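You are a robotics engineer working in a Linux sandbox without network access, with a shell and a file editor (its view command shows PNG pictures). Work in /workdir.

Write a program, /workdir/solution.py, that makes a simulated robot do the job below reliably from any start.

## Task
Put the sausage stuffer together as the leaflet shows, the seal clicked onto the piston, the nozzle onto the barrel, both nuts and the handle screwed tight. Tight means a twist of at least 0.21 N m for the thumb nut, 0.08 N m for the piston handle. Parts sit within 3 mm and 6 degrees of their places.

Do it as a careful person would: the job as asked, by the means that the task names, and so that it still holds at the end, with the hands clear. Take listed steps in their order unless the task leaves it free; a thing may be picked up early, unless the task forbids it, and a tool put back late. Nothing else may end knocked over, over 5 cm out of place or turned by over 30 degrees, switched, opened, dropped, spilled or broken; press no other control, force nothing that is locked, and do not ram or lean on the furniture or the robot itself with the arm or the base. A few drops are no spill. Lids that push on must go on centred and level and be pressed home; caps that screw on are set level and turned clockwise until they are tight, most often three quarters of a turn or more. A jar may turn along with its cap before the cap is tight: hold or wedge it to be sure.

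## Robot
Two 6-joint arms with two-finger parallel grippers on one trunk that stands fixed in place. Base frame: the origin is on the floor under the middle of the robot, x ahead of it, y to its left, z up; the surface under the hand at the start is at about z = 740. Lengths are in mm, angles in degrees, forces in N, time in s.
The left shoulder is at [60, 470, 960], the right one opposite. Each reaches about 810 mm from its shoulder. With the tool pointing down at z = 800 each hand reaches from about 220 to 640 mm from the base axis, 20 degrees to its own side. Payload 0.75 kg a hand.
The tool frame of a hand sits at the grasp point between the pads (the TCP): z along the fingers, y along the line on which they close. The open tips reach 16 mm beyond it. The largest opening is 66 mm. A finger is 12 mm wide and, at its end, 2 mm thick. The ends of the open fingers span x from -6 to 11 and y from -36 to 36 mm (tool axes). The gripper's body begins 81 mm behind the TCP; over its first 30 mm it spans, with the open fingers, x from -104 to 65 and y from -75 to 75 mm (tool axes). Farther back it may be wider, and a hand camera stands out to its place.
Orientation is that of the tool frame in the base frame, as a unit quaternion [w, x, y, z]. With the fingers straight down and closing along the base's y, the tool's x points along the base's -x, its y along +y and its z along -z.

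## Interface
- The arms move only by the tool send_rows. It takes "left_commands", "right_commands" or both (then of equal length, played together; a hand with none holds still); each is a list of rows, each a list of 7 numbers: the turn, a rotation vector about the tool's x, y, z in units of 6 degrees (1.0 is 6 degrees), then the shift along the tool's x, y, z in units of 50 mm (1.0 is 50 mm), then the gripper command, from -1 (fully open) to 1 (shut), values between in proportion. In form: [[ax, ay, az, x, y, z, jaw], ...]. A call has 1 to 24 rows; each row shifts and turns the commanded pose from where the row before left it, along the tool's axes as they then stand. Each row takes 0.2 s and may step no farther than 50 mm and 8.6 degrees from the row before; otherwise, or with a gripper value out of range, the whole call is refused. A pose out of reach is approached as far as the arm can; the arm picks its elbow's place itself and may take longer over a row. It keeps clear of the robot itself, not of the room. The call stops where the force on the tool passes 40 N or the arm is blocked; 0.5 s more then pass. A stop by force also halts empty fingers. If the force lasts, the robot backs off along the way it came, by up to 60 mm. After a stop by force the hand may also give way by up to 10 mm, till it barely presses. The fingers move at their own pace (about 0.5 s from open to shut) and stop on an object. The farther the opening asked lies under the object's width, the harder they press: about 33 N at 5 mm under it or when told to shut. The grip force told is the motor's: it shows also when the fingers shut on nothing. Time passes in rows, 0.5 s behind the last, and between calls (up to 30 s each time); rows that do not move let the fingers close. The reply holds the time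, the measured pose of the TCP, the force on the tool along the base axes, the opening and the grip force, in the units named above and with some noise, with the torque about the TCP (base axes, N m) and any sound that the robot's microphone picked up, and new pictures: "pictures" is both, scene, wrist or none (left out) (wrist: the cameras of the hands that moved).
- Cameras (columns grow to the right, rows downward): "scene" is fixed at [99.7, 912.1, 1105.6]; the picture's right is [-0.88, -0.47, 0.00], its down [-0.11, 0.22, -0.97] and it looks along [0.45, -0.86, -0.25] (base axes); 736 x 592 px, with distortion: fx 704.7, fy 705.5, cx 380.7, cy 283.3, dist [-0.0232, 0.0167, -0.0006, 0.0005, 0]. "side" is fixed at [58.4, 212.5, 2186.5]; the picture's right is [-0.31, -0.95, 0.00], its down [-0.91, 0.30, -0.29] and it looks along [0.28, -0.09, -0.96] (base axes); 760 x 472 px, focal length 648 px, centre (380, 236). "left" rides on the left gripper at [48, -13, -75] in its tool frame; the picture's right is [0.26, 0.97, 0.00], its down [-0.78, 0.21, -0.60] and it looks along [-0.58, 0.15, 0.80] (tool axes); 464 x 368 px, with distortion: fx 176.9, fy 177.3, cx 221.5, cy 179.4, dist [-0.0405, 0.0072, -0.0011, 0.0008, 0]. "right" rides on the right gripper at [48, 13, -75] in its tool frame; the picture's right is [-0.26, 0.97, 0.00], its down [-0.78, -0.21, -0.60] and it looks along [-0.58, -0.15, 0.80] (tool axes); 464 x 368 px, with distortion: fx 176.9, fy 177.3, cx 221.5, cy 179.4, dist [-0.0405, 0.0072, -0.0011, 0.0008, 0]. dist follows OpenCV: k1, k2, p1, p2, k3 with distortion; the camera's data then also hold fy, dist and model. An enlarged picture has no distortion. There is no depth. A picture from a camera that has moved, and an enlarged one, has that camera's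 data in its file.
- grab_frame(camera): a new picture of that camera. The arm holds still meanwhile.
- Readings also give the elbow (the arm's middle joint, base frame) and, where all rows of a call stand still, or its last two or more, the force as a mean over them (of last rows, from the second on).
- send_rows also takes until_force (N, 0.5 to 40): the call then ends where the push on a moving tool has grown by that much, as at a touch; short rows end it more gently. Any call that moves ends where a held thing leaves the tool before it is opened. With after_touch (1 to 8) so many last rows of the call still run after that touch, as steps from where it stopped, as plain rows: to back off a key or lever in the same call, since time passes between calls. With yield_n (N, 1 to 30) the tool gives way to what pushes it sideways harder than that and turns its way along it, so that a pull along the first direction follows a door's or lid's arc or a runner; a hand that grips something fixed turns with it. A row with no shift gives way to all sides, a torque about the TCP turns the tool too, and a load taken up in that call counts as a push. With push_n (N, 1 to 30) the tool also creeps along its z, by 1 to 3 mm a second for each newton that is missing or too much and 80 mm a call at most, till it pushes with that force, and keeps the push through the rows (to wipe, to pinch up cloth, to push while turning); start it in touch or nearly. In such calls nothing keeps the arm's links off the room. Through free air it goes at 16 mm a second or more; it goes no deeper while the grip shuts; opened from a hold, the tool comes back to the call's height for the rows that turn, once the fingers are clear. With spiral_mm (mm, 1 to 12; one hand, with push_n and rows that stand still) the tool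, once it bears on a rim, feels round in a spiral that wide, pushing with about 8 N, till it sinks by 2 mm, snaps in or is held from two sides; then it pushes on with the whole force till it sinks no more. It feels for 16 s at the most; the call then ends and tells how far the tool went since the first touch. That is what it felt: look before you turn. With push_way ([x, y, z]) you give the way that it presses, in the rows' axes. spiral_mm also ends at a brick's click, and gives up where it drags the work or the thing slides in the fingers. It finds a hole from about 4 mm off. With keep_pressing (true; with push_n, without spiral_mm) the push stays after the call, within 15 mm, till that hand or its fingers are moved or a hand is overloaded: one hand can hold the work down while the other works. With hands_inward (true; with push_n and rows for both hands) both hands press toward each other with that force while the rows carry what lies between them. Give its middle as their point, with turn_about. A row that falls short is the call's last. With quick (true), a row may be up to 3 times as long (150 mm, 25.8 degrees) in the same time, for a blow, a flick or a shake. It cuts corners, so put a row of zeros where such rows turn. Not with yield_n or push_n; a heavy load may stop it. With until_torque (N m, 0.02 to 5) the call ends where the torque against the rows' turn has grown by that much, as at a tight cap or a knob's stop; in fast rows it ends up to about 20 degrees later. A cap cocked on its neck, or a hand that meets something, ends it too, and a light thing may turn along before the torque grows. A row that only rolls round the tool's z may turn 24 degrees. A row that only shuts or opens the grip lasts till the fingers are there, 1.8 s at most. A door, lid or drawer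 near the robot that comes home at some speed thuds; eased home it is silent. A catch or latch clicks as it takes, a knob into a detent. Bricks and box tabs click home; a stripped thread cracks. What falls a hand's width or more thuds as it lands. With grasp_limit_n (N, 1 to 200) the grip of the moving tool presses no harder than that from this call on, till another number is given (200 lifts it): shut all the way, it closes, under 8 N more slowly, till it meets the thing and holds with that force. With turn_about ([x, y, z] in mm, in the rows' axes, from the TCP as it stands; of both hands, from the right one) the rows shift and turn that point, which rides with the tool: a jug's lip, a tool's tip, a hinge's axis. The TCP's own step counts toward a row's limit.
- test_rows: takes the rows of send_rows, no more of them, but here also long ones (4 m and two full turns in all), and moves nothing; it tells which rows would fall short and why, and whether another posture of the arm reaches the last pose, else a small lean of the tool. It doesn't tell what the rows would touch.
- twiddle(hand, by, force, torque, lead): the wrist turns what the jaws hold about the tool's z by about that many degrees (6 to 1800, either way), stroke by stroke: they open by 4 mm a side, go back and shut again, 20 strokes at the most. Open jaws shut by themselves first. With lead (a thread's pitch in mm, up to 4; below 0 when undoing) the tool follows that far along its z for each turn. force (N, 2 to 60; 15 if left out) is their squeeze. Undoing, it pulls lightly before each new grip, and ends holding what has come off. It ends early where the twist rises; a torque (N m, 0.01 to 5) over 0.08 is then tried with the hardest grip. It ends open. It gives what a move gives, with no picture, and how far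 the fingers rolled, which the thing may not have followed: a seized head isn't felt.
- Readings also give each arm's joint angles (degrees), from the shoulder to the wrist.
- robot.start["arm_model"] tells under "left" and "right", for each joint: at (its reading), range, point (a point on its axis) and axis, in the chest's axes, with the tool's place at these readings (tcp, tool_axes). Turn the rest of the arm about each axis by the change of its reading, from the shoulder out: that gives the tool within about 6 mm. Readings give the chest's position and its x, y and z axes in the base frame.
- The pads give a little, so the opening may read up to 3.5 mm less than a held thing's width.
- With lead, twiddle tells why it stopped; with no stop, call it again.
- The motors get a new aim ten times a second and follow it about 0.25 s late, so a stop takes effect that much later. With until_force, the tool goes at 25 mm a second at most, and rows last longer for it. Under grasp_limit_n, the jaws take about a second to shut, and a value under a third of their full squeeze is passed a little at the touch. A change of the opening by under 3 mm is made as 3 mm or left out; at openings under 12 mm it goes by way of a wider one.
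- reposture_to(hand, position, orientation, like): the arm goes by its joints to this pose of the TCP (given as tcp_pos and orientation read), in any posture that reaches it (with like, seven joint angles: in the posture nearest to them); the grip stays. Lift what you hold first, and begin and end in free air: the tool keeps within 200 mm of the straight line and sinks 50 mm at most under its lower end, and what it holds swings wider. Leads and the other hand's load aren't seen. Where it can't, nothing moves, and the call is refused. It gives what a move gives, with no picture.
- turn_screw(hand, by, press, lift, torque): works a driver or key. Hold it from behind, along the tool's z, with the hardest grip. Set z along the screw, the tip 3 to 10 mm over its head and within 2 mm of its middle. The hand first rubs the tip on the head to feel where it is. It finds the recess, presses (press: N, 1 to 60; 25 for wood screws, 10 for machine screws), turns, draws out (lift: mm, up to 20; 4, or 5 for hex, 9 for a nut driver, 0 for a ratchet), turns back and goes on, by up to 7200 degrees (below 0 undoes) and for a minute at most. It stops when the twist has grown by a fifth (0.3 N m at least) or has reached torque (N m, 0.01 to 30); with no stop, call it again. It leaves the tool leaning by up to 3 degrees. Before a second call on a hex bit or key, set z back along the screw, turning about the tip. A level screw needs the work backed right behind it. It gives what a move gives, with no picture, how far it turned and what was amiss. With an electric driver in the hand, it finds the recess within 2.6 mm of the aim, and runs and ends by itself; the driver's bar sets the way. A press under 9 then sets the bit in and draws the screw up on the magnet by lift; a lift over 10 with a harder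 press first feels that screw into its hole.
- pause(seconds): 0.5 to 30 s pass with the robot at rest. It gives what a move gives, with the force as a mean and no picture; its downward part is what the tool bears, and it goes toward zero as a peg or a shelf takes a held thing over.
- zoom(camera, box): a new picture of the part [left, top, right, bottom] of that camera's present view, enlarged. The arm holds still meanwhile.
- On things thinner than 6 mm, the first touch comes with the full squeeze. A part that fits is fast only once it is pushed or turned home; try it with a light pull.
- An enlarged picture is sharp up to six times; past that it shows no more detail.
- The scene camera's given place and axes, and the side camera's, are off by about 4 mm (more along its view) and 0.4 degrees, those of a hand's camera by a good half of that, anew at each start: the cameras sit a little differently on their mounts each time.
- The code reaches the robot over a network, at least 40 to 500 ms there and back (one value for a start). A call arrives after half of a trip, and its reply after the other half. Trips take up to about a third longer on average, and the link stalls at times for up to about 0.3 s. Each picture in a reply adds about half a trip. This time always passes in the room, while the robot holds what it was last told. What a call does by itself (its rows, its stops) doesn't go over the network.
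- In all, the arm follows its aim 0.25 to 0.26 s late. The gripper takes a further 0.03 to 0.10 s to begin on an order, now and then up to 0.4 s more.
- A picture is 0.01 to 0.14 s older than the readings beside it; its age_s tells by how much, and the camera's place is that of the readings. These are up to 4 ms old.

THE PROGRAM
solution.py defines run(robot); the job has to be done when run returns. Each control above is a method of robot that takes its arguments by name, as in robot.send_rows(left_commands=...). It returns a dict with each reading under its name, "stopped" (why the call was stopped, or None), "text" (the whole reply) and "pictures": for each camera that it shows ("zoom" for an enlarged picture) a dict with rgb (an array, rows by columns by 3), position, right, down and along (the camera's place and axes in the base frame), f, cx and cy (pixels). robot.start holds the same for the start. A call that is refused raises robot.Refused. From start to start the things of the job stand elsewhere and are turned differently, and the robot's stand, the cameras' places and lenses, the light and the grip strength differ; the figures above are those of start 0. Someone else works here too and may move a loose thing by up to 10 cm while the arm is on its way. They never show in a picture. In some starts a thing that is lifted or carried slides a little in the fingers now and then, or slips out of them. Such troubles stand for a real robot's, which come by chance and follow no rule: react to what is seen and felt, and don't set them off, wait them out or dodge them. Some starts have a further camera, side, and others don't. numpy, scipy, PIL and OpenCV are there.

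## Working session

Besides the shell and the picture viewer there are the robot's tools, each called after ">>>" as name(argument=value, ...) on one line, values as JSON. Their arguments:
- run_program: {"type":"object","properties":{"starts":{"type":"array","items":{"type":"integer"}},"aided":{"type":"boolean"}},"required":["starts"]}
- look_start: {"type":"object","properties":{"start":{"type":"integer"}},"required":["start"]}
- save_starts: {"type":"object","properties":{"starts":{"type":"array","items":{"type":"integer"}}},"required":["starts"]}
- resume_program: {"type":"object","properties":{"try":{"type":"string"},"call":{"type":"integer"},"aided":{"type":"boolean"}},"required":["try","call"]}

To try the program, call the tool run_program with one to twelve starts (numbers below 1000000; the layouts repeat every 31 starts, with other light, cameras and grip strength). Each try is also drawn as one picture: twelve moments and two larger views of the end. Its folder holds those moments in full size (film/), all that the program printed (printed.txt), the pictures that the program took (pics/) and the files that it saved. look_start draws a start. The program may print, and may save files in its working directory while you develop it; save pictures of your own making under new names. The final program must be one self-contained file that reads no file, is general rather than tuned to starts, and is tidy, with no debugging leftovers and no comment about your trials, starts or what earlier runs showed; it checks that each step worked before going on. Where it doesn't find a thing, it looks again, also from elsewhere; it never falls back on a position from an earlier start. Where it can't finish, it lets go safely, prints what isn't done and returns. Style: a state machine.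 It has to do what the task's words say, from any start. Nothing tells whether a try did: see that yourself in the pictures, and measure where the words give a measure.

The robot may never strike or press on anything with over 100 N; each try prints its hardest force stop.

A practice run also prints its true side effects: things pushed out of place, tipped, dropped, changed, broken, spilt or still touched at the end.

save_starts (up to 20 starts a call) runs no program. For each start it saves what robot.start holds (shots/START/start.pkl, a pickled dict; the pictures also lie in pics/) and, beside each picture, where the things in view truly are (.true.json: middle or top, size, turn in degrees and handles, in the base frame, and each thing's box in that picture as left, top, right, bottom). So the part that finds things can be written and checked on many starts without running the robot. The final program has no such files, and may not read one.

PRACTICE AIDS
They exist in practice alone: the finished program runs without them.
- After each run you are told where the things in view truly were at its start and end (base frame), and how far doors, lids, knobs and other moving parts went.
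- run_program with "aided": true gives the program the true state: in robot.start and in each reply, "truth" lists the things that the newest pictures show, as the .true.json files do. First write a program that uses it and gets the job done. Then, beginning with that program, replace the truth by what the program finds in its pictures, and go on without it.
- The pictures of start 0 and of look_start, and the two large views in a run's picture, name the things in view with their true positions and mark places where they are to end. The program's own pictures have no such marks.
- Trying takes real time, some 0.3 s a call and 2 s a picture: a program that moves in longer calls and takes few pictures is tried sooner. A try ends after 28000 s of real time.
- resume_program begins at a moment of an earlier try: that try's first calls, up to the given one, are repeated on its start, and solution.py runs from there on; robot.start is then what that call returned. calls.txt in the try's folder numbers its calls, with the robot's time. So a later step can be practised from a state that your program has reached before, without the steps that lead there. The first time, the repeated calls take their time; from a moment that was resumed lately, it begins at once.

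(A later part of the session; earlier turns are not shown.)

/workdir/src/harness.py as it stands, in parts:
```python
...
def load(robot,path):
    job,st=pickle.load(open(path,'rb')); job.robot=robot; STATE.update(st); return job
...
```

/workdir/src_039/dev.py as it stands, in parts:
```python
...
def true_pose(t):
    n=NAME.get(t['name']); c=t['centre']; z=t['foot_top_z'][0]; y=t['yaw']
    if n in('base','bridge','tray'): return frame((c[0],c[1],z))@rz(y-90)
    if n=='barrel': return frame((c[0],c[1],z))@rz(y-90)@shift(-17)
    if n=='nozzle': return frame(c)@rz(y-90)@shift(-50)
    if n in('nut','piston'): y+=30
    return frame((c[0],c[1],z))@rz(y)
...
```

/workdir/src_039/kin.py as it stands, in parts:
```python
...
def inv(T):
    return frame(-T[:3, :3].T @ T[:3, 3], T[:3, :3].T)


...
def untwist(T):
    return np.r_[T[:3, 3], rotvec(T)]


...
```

View /workdir/v/a.png

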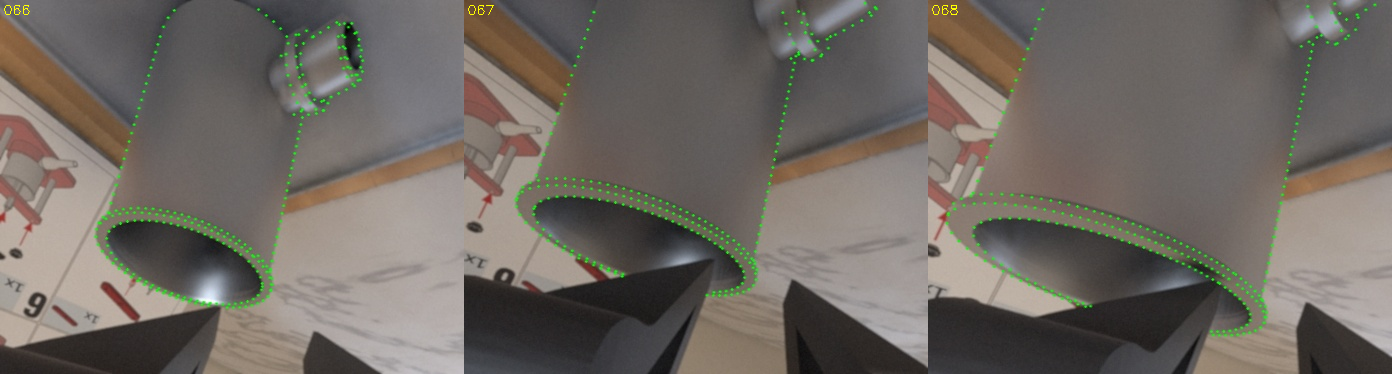

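```bash
cd /workdir; grep -h -A5 "REACH barrel" runs/0{38,39,40}_start*/log.txt | grep "REACH\|gripped" | awk '/REACH/{l=$7} /gripped/{for(i=1;i<=NF;i++) if($i=="open") printf "%s:%s ", l, $(i+1)}'; echo; grep "bridge" runs/040_start20/log.txt | head -8 | cut -c1-170; grep "tray" runs/040_start21/log.txt | head -8 | cut -c1-170; python3 - <<'E'
import sys; sys.path.insert(0,'src')
from dev import *
L=pickle.load(open('layouts.pkl','rb'))
for s in range(0,31,4):
    N=true_pose(L[s]['sausage nozzle'][0]); T=[true_pose(t) for t in L[s]['parts tray'] if t['centre'][2]>750][0]; B=true_pose(L[s]['stuffer barrel'][0])
    print(np.round(untwist(inv(T)@N),1),np.round(untwist(inv(T)@B),1))
E
```

```text
15:3.4 15:3.4 15:3.0 0:2.8 0:2.6 0:2.7 0:3.3 0:3.0 30:4.4 30:4.8 15:3.3 15:3.1 0:3.1 30:4.6 0:2.7 15:3.4 0:2.6 0:3.4 0:3.0 0:3.0 15:3.2 15:3.5 0:2.9 15:3.1 15:3.4 15:3.2 15:3.2 0:2.9 45:5.7 
  pic 83 sweep right bridge f=274 step 8.1 0.1s: 1.39 (590 -259); 1.36 (400 -275); 1.17 (590 -308)
  pic 84 try right bridge tilt0 level f=1008 score 0.46 n317 s1.7 (603.6 -261.0 739.6 | yaw 0.7 tilt 0.0)
  pic 85 try right bridge tilt0 lean f=1008 score 0.77 n309 s4.9 (579.7 -259.6 745.8 | yaw 10.1 tilt 30.7)
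TROUBLE BRIDGE OutOfReach("the bridge can't be brought to its place") call 265
   at run > go > fit_bridge > bring > fetch
 SHUN the bridge can't be brought to its place [] run > go > fit_bridge > bring > fetch call 265
TROUBLE BRIDGE OutOfReach("the bridge can't be brought to its place") call 265
   at run > go > fit_bridge > bring > fetch
  pic 6 sweep left left tray f=232 step 19.5 0.1s: 1.92 (376 219); 0.96 (376 151); 0.49 (443 185)
  pic 7 try left left tray tilt0 level f=350 score 0.63 n823 s0.9 (378.9 217.4 741.9 | yaw 177.1 tilt 0.4)
  pic 8 try left left tray tilt0 level f=368 score 0.45 n856 s4.5 (363.5 193.8 748.0 | yaw 87.1 tilt 0.6)
  pic 38 sweep right right tray f=243 step 18.3 0.1s: 1.77 (394 -429); 1.04 (427 -514); 0.57 (361 -514)
  pic 39 try right right tray tilt0 level f=427 score 0.88 n912 s1.6 (381.1 -433.4 738.3 | yaw -180.0 tilt 0.4)
[ 7.9 75.2 24.   0.   0.   0. ] [-80.  -59.5   4.    0.    0.    0. ]
[ 8.2 74.8 24.   0.   0.   0. ] [-80.2 -60.4   4.    0.    0.    0. ]
[ 8.3 75.  24.   0.   0.   0. ] [-80.1 -59.9   4.    0.    0.    0. ]
[ 7.8 76.  24.   0.   0.   0. ] [-79.5 -59.5   4.    0.    0.    0. ]
[ 8.5 74.1 24.   0.   0.   0. ] [-79.9 -60.2   4.    0.    0.    0. ]
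[ 7.8 74.2 24.   0.   0.   0. ] [-80.1 -61.1   4.    0.    0.    0. ]
[ 8.5 74.1 24.   0.   0.   0. ] [-79.9 -60.2   4.    0.    0.    0. ]
[ 7.9 75.2 24.   0.   0.   0. ] [-79.9 -60.5   4.    0.    0.    0. ]
```

```bash
cd /workdir && wc -l src/*.py && cat src/find.py
```

```text
   230 src/arm.py
    66 src/dev.py
   162 src/drag.py
   186 src/find.py
   219 src/fitting.py
   157 src/hands.py
   170 src/harness.py
   391 src/job.py
   205 src/kin.py
   115 src/parts.py
    49 src/parts0.py
   262 src/plan.py
   188 src/rig.py
   164 src/room.py
   101 src/route.py
   210 src/see.py
   123 src/see0.py
   103 src/shapes.py
   225 src/world.py
  3326 total
from rig import *

# ----------------------------------------------------------------- finding

HIGH_SLANTS = ((90, -28), (78, -15), (63, 0), (48, 15))
LEVEL, LEANING = (25, 25, 0.4, 0.3, 0.3, 8), (25, 25, 3, 7, 7, 8)
SURE, CERTAIN = 0.55, 0.75
Sighting = namedtuple("Sighting", "merit fit rest guess slack")


def region(middle, half):
    """Least and greatest x and y of a piece of the table."""
    return np.array(middle[:2]) - half, np.array(middle[:2]) + half


def lattice(low, high, step):
    counts = np.ceil((high - low) / step).astype(int)
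    return low + (np.indices(counts).reshape(2, -1).T + 0.5) * (high - low) / counts


def cover(area, margin):
    """Points just over the table in and round an area."""
    return np.pad(lattice(area[0] - margin, area[1] + margin, 40), ((0, 0), (0, 1)), constant_values=TABLE + 10)


def sweep(world, picture, camera, name, area, rests):
    """Where in an area a part's outline agrees best with a picture: scores, rests and poses, the best first."""
    back, found = inv(world.pose(camera + " camera")), []
    scale = picture.f / np.linalg.norm(apply(back, [*np.mean(area, 0), TABLE]))
    radius = MESH[kind_of(name)].radius
    level = int(np.clip(np.log2(radius * scale / 9), 1, 3))
    step = 1.4 * 2 ** level / scale
    half = (area[1] - area[0]) / np.ceil((area[1] - area[0]) / 150) / 2
    for cell in lattice(*area, 150):
        places = np.pad(lattice(cell - half, cell + half, step), ((0, 0), (0, 1)))
        places[:, 2] = TABLE if kind_of(name) in ("base", "tray") else floor_height(world, places)
        for rest in rests:
            count = 1 if rest.period == 1 else int(radius / step / 2) + 1
            turns = np.array([rz(angle) for angle in (np.arange(count) + 0.5) * 30 / count - 15])
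            for yaw in range(0, rest.period, 30):
                T = back @ shift(*cell, TABLE) @ rz(yaw) @ rest.pose
                outline = Outline(picture, world.meshes(name), T, spacing=max(3, radius * scale / 7), margin=1e4)
                poses = np.tile(turns @ rz(yaw) @ rest.pose, (len(places), 1, 1))
                poses[:, :3, 3] += np.repeat(places, count, 0)
                if len(outline) >= 12:
                    scores = outline.scores(T, back @ poses, level)
                    found.append((scores.max(), rest, poses[scores.argmax()]))
    return sorted(found, key=lambda option: -option[0]), step


def facing(picture, group, T, beyond):
    """The turn about its axis at which a nearly symmetric part agrees best with a picture; None if in doubt.
    Only what lies `beyond` that far from the axis tells."""
    turns, evidence = np.arange(-9, 351, 2.0).reshape(-1, 10), []
    for near in turns:
        middle = T @ rz(near.mean())
        outline = Outline(picture, group, middle, beyond=beyond)
        evidence += list((outline.scores(middle, T @ np.array([rz(a) for a in near]), 0) - 0.2) * len(outline))
    turns, evidence = turns.ravel(), np.array(evidence)
    best = turns[evidence.argmax()]
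    return best if evidence.max() > evidence[abs(wrap(turns - best)) > 25].max() + 9 else None


def best_guesses(found, most):
    """The leading results of a sweep, at most so many for each rest."""
    guesses = {}
    for score, rest, T in found:
        if score > 0.75 * found[0][0]:
            guesses.setdefault(id(rest), []).append((rest, T))
    return [guess for alike in guesses.values() for guess in alike[:most]]


def is_red(picture, group, T):
    """Whether a picture is red just inside an outline."""
    pixels, normals, _ = Outline(picture, group, T).project(T)
    tones = picture.sample((pixels - 2.5 * normals)[None])[0]
    return np.percentile(tones[:, 0] / tones[:, 1], 70) > 1.35


class Finder(Rig):
    """Looking for things whose place is not known."""

    def suppose(self, name, rest, T, slack):
        self.world.put(name, T, (0.01, 0.01, 0.01, 0.01, 0.01, 12 if kind_of(name) in ("nut", "piston") else 0.01))
        self.world.loosen(name, slack, inv(rest.pose))

    def try_pose(self, picture, camera, name, rest, T, step, slack):
        """Fit a part to a picture, about where a sweep has seen it."""
        world, middle = self.world, MESH[kind_of(name)].middle
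        self.suppose(name, rest, T, slack)
        expected, covariance, _ = world.expect(name, camera + " camera")
        ray = unit(expected[:3, :3].T @ apply(expected, middle))
        across = (np.eye(3) - np.outer(ray, ray)) @ carry(frame(middle))[:3]
        covariance = np.linalg.inv(np.linalg.inv(covariance) + across.T @ across / (0.6 * step) ** 2)
        return Fit(picture, world.meshes(name), expected, covariance, world.screens(camera + " camera", name))

    def bear_out(self, picture, camera, name, rest, T, step, slack):
        """A sighting of a part at about a guessed pose, or None if the picture doesn't show it there."""
        world, kind = self.world, kind_of(name)
        fit = self.try_pose(picture, camera, name, rest, T, step, slack)
        if fit.score > SURE and fit.count > 40 and kind in ("base", "barrel"):
            group = [(MESH[kind_of(part)], local) for part, local in world.group(name)]
            angle = facing(picture, group, fit.pose, 44 if kind == "barrel" else 0)
            if angle is None:
                return None
            T = T @ rz(angle + untwist(inv(world.relative(name, camera + " camera")[0]) @ fit.pose)[5])
            fit = self.try_pose(picture, camera, name, rest, T, step, slack)
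        framed = ~np.isnan(lens_pixels(self.lenses[camera], apply(fit.pose, PART_POINTS[kind]))[:, 0])
        if fit.score < SURE or fit.count <= 40 or framed.mean() < 0.85:
            return None
        if kind in ("bridge", "seal") and fit.score < CERTAIN and not is_red(picture, world.meshes(name), fit.pose):
            return None
        return Sighting((1 if slack is LEVEL else 0.88) * fit.score * fit.count ** 0.35, fit, rest, T, slack)

    def examine(self, camera, name, guesses, step, rests):
        """Look closely at a place where a part may be, in one of the guessed poses. Returns the sightings."""
        world, kind = self.world, kind_of(name)
        box = self.frame_box(camera, np.concatenate([apply(T, PART_POINTS[kind]) for _, T in guesses]), 10)
        if box is None:
            return []
        picture, (rest, T) = self.zoom(camera, box), guesses[0]
        if len(rests) > 1:
            near = region((T @ inv(rest.pose))[:3, 3], 10 + MESH[kind].radius / 3)
            unscreened = picture.without(world.screens(camera + " camera", name))
            guesses = guesses + best_guesses(sweep(world, unscreened, camera, name, near, rests)[0], 2)
        sightings = [self.bear_out(picture, camera, name, rest, T, step, slack) for rest, T in guesses
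                     for slack in ((LEVEL,) if kind in ("base", "tray") else (LEVEL, LEANING))]
        world.forget(name)
        return [sighting for sighting in sightings if sighting]

    def scan(self, camera, names, area, points, any_way_up):
        """Look for parts in an area with a camera from where it is; `points` have to be in the picture."""
        world, eye, box = self.world, camera + " camera", self.frame_box(camera, points, 12)
        if box is None:
            return
        picture = self.zoom(camera, box)
        for name in names:
            mesh, rests = MESH[kind_of(name)], RESTS[kind_of(name)][:None if any_way_up or name == "nozzle" else 1]
            found, step = sweep(world, picture.without(world.screens(eye, name)), camera, name, area, rests)
            found, sightings = [option for option in found if option[0] > 0.3], []
            for _ in range(2):
                if found and all(sighting.fit.score < CERTAIN for sighting in sightings):
                    middles = np.array([apply(T, mesh.middle) for _, _, T in found])
                    here = np.linalg.norm(middles - middles[0], axis=1) < 10 + min(mesh.radius / 3, 20)
                    guesses = best_guesses([option for option, near in zip(found, here) if near], 1)
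                    sightings += self.examine(camera, name, guesses, step, rests)
                    found = [option for option, near in zip(found, here) if not near]
            if sightings:
                best = max(sightings, key=lambda sighting: sighting.merit)
                self.suppose(name, best.rest, best.guess, best.slack)
                world.accept(eye, name, best.fit)

    def overview(self, points, weights=None, earlier=(), hands=tuple(SIDE)):
        """Bring a free hand's camera high up to a new place from which it sees most of the points.
        Returns the hand, or None."""
        def missed():
            distance = np.linalg.norm(points - self.world.pose(hand + " camera")[:3, 3], axis=1)
            return 1 - np.average(self.visible(hand, points) * np.minimum(1, (380 / distance) ** 0.5), weights=weights)

        options = []
        for hand in [hand for hand in hands if not self.arms[hand].holding]:
            poses = [T for T in viewpoints(hand, points.mean(0), (300, 390, 480), HIGH_SLANTS)
                     if T[2, 3] > TABLE + 235 and all(gap(T, old)[0] > 90 for old in earlier)]
            options += self.rate_views(hand, poses, missed, 40)
        for _, hand, T in sorted(options, key=lambda option: option[0])[:6]:
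            try:
                self.park(OTHER[hand])
                self.arms[hand].travel(T)
                return hand
            except NoWay:
                continue
        return None

    def find(self, names, area, views=3, any_way_up=False, hands=tuple(SIDE)):
        """Look for parts in an area from several sides. Returns whether all are known now."""
        earlier, margin = [], min(max(MESH[kind_of(name)].radius for name in names) * 0.7, 150)
        points = cover(area, margin if kind_of(names[0]) in ("base", "tray") else 20)
        weights = np.ones(len(points))
        for _ in range(views):
            missing = [name for name in names if name not in self.world.parts]
            if missing:
                camera = self.overview(points, weights, earlier, hands) or "scene"
                earlier += [self.arms[camera].pose] if camera in SIDE else []
                self.scan(camera, missing, area, points, any_way_up)
                weights *= np.where(self.visible(camera, points), 0.3, 1)
        return all(name in self.world.parts for name in names)
```

```bash
cd /workdir && cat src/job.py
```

```text
from fitting import *

# ------------------------------------------------------- the state machine

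STATE_OF = {"barrel": "BARREL", "nozzle": "NOZZLE", "seal": "SEAL", "piston": "PISTON", "bridge": "BRIDGE",
            NUTS[0]: "NUT", NUTS[1]: "NUT", "handle": "HANDLE"}
BESIDE = {"left": ("barrel", "nozzle", NUTS[0]), "right": ("piston", "bridge", "seal", "handle", NUTS[1])}
MIDDLE = region((440, 0), (130, 230))
WHOLE_TABLE = [region((420, y), (220, 170)) for y in (0, 300, -300, 520, -520)]
MOST_TROUBLES, MOST_DRAGS = 16, 9


class OutOfReach(NoWay):
    """A part can't be brought to its seat with the base where it is."""


class Job(Hands):
    """Each state does one step, checks it, and returns the next state."""

    def __init__(self, robot):
        super().__init__(robot)
        self.done, self.troubles, self.drags, self.surveyed = set(), Counter(), 0, False
        self.states = {"SURVEY": self.survey, "BASE": self.site_base, "BARREL": self.fit_barrel,
                       "NOZZLE": self.fit_nozzle, "SEAL": self.fit_seal, "PISTON": self.fit_piston,
                       "BRIDGE": self.fit_bridge, "NUT": self.fit_screw, "HANDLE": self.fit_screw,
                       "CHECK": self.check, "RECOVER": self.recover, "GIVE UP": self.give_up}

    def run(self, state="SURVEY"):
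        while state != "END":
            print(state)
            try:
                state = self.states[state]()
            except Exception as trouble:
                print("trouble:", trouble)
                state = self.after_trouble(state, trouble)
        print("not done: " + ", ".join(self.todo) if self.todo else "the stuffer is together")

    def after_trouble(self, state, trouble):
        self.troubles[state] += 1
        if state == "GIVE UP":
            return "END"
        if isinstance(trouble, NoWay):
            self.shun(trouble)
        if self.troubles[state] > 6 or sum(self.troubles.values()) > MOST_TROUBLES:
            return "GIVE UP"
        return "BASE" if isinstance(trouble, OutOfReach) and state != "BASE" and self.troubles[state] % 2 else "RECOVER"

    def shun(self, no_way):
        """Have later plans avoid what could not be done."""
        print("planning again:", no_way)
        self.world.dead_ends += no_way.dead_ends

    @property
    def todo(self):
        return [name for name in LOOSE_PARTS if name not in self.done]

    def next_step(self, finished=None):
        if finished:
            self.done.add(finished)
            self.world.dead_ends = []
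        return STATE_OF[self.todo[0]] if self.todo else "CHECK"

    # Finding things

    def search(self, names, areas, any_way_up=False):
        """Look in the given areas first, then all over the table."""
        for area, views in [(area, 3) for area in areas] + [(area, 2) for area in WHOLE_TABLE]:
            if self.find(names, area, views, any_way_up):
                return
            any_way_up = True
        raise Trouble("not found: " + ", ".join(name for name in names if name not in self.world.parts))

    def calibrate(self, hand):
        """Learn an arm's errors from the base and from its own fingers."""
        points, earlier = ball(self.world.pose("base")[:3, 3] + 50 * UP, 110), []
        self.look(hand, [hand])
        while len(earlier) < 4 and self.overview(points, None, earlier, [hand]):
            if self.look(hand, ["base"]):
                return
            earlier.append(self.arms[hand].pose)
        self.world.forget("base")
        raise Trouble(f"the {hand} camera doesn't see the base")

    def survey(self):
        world = self.world
        for hand, arm in self.arms.items():
            self.withdraw(hand, max(TABLE + 300 - arm.pose[2, 3], 1), up=True)
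        for hand in sorted(SIDE, key=lambda hand: -SIDE[hand] * self.arms[hand].pose[1, 3]):
            self.park(hand)
        if "base" not in world.parts:
            self.scan("scene", ["base"], MIDDLE, cover(MIDDLE, 110), False)
            self.search(["base"], [MIDDLE])
        for hand, side in SIDE.items():
            self.calibrate(hand)
            tray = hand + " tray"
            if not self.find([tray], region(world.pose("base")[:2, 3] + (-35, 340 * side), (100, 85)), 4):
                raise Trouble(f"the {tray} is not found")
            self.find(BESIDE[hand], region(world.pose(tray)[:2, 3] - (10, 45 * side), (190, 205)))
        self.search(LOOSE_PARTS, [region(world.pose("base")[:2, 3], (200, 220))])
        self.surveyed = True
        return "BASE"

    # Placing the base

    def site_base(self):
        for hand, arm in self.arms.items():
            if arm.holding:
                self.put_away(hand)
        _, goal, drag = Siting(self.world).plan() if self.drags < MOST_DRAGS else (None, None, None)
        if drag is None:
            return self.next_step()
        self.drags += 1
        for name in drag.blockers[:1]:
            swept = self.world
            for k, T in enumerate([*drag.move.way[::3], drag.move.way[-1], goal]):
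                swept = swept.imagine(f"{k} base", T)
            moves = Planner(self.world.imagine("base", goal)).moves(name, 3, Planner(self.world), Planner(swept).spots(name))
            if not moves:
                raise NoWay(f"the {name} can't be moved out of the base's way")
            self.relay(name, moves[0])
        if not drag.blockers:
            self.drag(drag)
        return "BASE"

    # Fitting the parts

    def bring(self, name):
        """Fetch a part, by way of other places if need be, and hold it before its seat."""
        for hand, arm in self.arms.items():
            if arm.holding and (arm.holding != name or self.troubles[STATE_OF[name]] % 2 == 0):
                self.put_away(hand)
        for _ in range(8):
            try:
                insertion = self.carry_on(name) if self.holder(name) else self.fetch(name)
            except OutOfReach:
                raise
            except NoWay as trouble:
                self.shun(trouble)
                continue
            if insertion:
                return insertion
        raise Trouble(f"the {name} could not be fetched")

    def fetch(self, name):
        """Make the first move with a part. If it sits part way in its seat, it is only taken hold of."""
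        world, moves = self.world, Planner(self.world).moves(name)
        if not moves:
            raise OutOfReach(f"the {name} can't be brought to its place")
        if len(moves) > 1:
            return self.relay(name, moves[0])
        if not is_within(world, name, JOINTS[kind_of(name)].entry):
            return self.take(name, moves[0])
        self.take(name, moves[0], 0)
        return Insertion(self, moves[0].hand, nearest_seat(world, name))

    def carry_on(self, name):
        """Carry a held part to its seat, or put it down if the hand can't take it there."""
        world, hand, joint, planner = self.world, self.holder(name), JOINTS[kind_of(name)], Planner(self.world)
        ways = planner.ways_in(name)
        wound = -SIDE[hand] * world.postures(hand, ways[:, -1] @ inv(world.locals[name]))[:, 5]
        way = planner.onward(hand, ways, joint.mating, np.nan_to_num(wound + 160) / 25 * (kind_of(name) in SCREWS))
        if way is None or (kind_of(name) in SCREWS and tilt_of(world.locals[name]) < 155):
            return self.put_away(hand)
        insertion = Insertion(self, hand, inv(world.pose(joint.target)) @ way[-1])
        insertion.arrive()
        return insertion

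    def is_seated(self, name):
        """See whether a part sits in its place."""
        world, joint = self.world, JOINTS[kind_of(name)]
        world.loosen(name, (1.5, 1.5, 2, 1, 1, 2))
        needed = np.maximum(joint.precision, (0.7, 0.7, 0.8, 1, 1, 1))
        seen = self.measure(name, joint.target, np.eye(4), needed, free=self.free_hands())
        return seen and is_within(world, name, 2.5)

    def leave(self, insertion, distance=50.0):
        """Let go of a fitted part and check it."""
        world, name = self.world, insertion.name
        self.let_go(insertion.hand, insertion.joint.target)
        self.withdraw(insertion.hand, distance)
        world.put(name, insertion.seat, EXACT, insertion.joint.target)
        world.loosen("base", 0.5 * np.array(NUDGED))
        if not (self.is_seated(name) or self.is_seated(name)):
            world.attach(name, None)
            raise Trouble(f"the {name} is not in its seat")
        return self.next_step(name)

    def fit_barrel(self):
        insertion = self.bring("barrel")
        insertion.enter(insertion.joint.entry)
        insertion.sink(3)
        return self.leave(insertion)

    def fit_nozzle(self):
        insertion = self.bring("nozzle")
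        insertion.enter(insertion.joint.entry)
        snaps = self.snaps
        for down in (0.2, 0.5):
            for force in (5, 10, 13, 16, 19, 22, 25):
                if self.snaps == snaps and insertion.height > -4:
                    insertion.push(0, force, down * force)
            insertion.arm.push(insertion.arm.pose)
            if self.snaps > snaps:
                return self.leave(insertion)
            self.world.loosen("base", NUDGED)
            self.check_load(insertion.hand)
            insertion.measure(0, (0.7, 0.7, 0.7, 99, 1, 1))
        insertion.arm.push(insertion.tool(insertion.joint.entry + 10))
        raise Trouble("the nozzle does not click on")

    def fit_seal(self):
        world = self.world
        if not is_mounted(world, "seal"):
            insertion = self.bring("seal")
            insertion.line_up(insertion.joint.entry)
            insertion.arm.glide(insertion.tool(22), 10)
            self.check_load(insertion.hand)
            insertion.line_up(3, (0.4, 0.4, 0.5, 0.7, 0.7, 99))
            insertion.push(0)
            self.let_go(insertion.hand, "piston", 8)
            insertion.arm.glide(shift(z=15) @ insertion.arm.pose)
            self.withdraw(insertion.hand)
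            world.put("seal", shift(z=FLANGE + 1.5) @ rz(yaw_of(world.locals["seal"])), (1.5, 1.5, 4, 4, 4, 1), "piston")
        for _ in range(3):
            if self.press_seal():
                return self.next_step("seal")
        raise Trouble("the seal does not click on")

    def see_seal(self):
        """Check that the seal lies round the piston's head. Returns its height there."""
        world = self.world
        world.loosen("piston", (1.5, 1.5, 0.1, 0.1, 0.1, 2))
        world.loosen("seal", (0.5, 0.5, 1.5, 1, 1, 0.1))
        near = ball(apply(world.pose("piston"), (0, 0, HUB_TOP)), 50)
        seen = self.measure("seal", "piston", np.eye(4), (0.4, 0.4, 0.3, 0.7, 0.7, 99), near, self.free_hands())
        if not seen or np.linalg.norm(world.locals["seal"][:2, 3]) > 4:
            world.attach("seal", None)
            raise Trouble("the seal is not on the piston")
        return world.locals["seal"][2, 3]

    def press_seal(self):
        """Press the seal down with both fingertips. Returns whether it clicked home."""
        world, snaps = self.world, self.snaps
        self.see_seal()
        move = Planner(world).take("seal", [g._replace(cost=RANDOM.uniform(0, 1)) for g in SEAL_PRESSES])
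        if move is None:
            raise NoWay("there is no room to press the seal")
        arm = self.arms[move.hand]

        def tool(height):
            seal = shift(z=FLANGE + height - PRESS_GAP) @ rz(yaw_of(world.locals["seal"]))
            return world.pose("piston") @ seal @ move.grasp.pose

        self.park(OTHER[move.hand])
        self.go(move.hand, tool(22) @ shift(z=-BACK_OFF), move.grasp.opening)
        self.look(move.hand, ["piston", "seal"], ball(apply(world.pose("piston"), (0, 0, 40)), 60))
        arm.glide(tool(20))
        self.look(move.hand, ["piston", "seal"], ball(apply(world.pose("piston"), (0, 0, HUB_TOP)), 45))
        arm.settle(tool(14), 1, loose=UP)
        arm.push(tool(6))
        arm.settle(tool(5), 0.8, loose=UP, tries=3)
        for force in (0, 6, 12, 17, 22, 26):
            if self.snaps == snaps:
                arm.push(tool(0), -force * UP)
        arm.push(tool(22))
        self.withdraw(move.hand)
        return self.see_seal() < FLANGE + (1.5 if self.snaps > snaps else 0.4)

    def fit_piston(self):
        insertion = self.bring("piston")
        insertion.enter(insertion.joint.entry)
        insertion.sink(5)
        return self.leave(insertion)

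    def fit_bridge(self):
        insertion = self.bring("bridge")
        seat = insertion.seat
        rod = apply(self.world.relative("piston", "base")[0], (0, 0, ROD_TOP))
        insertion.seat = shift(rod[0], rod[1]) @ seat
        insertion.line_up(insertion.joint.entry)
        insertion.enter(rod[2] - POST_SHOULDER)
        insertion.seat = seat
        insertion.enter(STUD_TOP - POST_SHOULDER, (0.35, 0.35, 1, 0.5, 0.5, 0.25))
        insertion.sink(3)
        return self.leave(insertion, 70)

    def fit_screw(self):
        world, name = self.world, self.todo[0]
        screw = SCREWS[kind_of(name)]
        if not self.holder(name) and is_within(world, name, JOINTS[kind_of(name)].entry + 2):
            world.attach(name, JOINTS[kind_of(name)].target)
            move = Planner(world).take(name, GRASPS[kind_of(name)], back_off=HOVER)
            if move is None:
                raise OutOfReach(f"the {name} can't be reached on its stud")
            self.park(OTHER[move.hand])
            self.go(move.hand, world.pose(name) @ move.grasp.pose @ shift(z=-26), screw.opening)
            screwing = Screwing(self, move.hand, name)
        else:
            insertion = self.bring(name)
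            insertion.start_thread()
            self.let_go(insertion.hand, insertion.joint.target)
            insertion.arm.jaws(screw.opening)
            screwing = Screwing(self, insertion.hand, name)
            screwing.advance(0)
        world.screwing = screwing.hand
        screwing.run_down()
        screwing.tighten()
        world.screwing = None
        if not is_within(world, name, 2.5):
            raise Trouble(f"the {name} is tight, but not in its place")
        return self.next_step(name)

    def check(self):
        """Look the finished stuffer over, and take the hands away."""
        for name in ("nozzle", "bridge", *NUTS, "handle"):
            if not (self.is_seated(name) or self.is_seated(name)):
                self.done.discard(name)
                raise Trouble(f"the {name} is not in its place any more")
        for hand in SIDE:
            self.park(hand)
        return "END"

    # Troubles

    def clear_hands(self):
        """Open the empty hands, and take both away from the work."""
        for arm in self.arms.values():
            arm.push(arm.pose)
            if not arm.holding and arm.width < 1:
                arm.jaws(arm.opening + 10)
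        self.world.screwing = None
        for hand, arm in self.arms.items():
            if Room(self.world, hand).clearance(arm.q, arm.opening, arm.load) < 15:
                self.withdraw(hand, up=bool(arm.holding))
        for hand in sorted(SIDE, key=lambda hand: -SIDE[hand] * self.arms[hand].pose[1, 3]):
            self.park(hand)

    def review(self, name):
        """Look whether a part is where the model has it, and forget it if it is not."""
        world, earlier = self.world, []
        points = ball(apply(world.pose(name), MESH[kind_of(name)].middle), MESH[kind_of(name)].radius + 20)
        for camera in [*self.free_hands(), "scene", None, None]:
            if camera is None:
                camera = self.overview(points, None, earlier) or "scene"
                earlier += [self.arms[camera].pose] if camera in SIDE else []
            elif self.visible(camera, points).mean() < 0.6:
                continue
            fit = self.look(camera, [name], slack=(2, 2, 2, 2, 2, 20) if world.parents[name] else SHOVED).get(name)
            if fit and fit.score > SURE:
                return
        world.forget(name)

    def find_in_seat(self, name):
        """Look whether a part that was lost near its seat has come to lie in it or over it."""
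        world, joint = self.world, JOINTS.get(kind_of(name))
        if joint is None or joint.target not in world.parts:
            return False
        (out, beside, _), last = misfit(world, name), world.locals[name]
        if beside < 25 and -30 < out < joint.entry + 60:
            low, high = (-9, 3) if name == "seal" else (0, np.clip(out, 4, joint.entry))
            world.put(name, frame((low + high) / 2 * joint.out) @ nearest_seat(world, name),
                      np.r_[1 + (high - low) / 3 * joint.out, 1.5, 1.5, 1.5], joint.target)
            self.review(name)
        if name not in world.parts:
            world.locals[name] = last
        return name in world.parts

    def recover(self):
        """Clear the hands, see where everything is, and go on with the first step that is not done."""
        world = self.world
        self.clear_hands()
        if not self.surveyed:
            return "SURVEY"
        for name in ("base", *self.todo):
            if name in world.parts and not self.holder(name):
                self.review(name)
            if name not in world.parts and world.parents[name] is None and not self.find_in_seat(name):
                self.search([name], [region(world.locals[name][:3, 3], (140, 140))], name != "base")
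        return self.next_step() if self.done else "BASE"

    def give_up(self):
        self.clear_hands()
        for hand, arm in self.arms.items():
            if arm.holding:
                self.put_away(hand)
                self.park(hand)
        return "END"


def run(robot):
    Job(robot).run()
```

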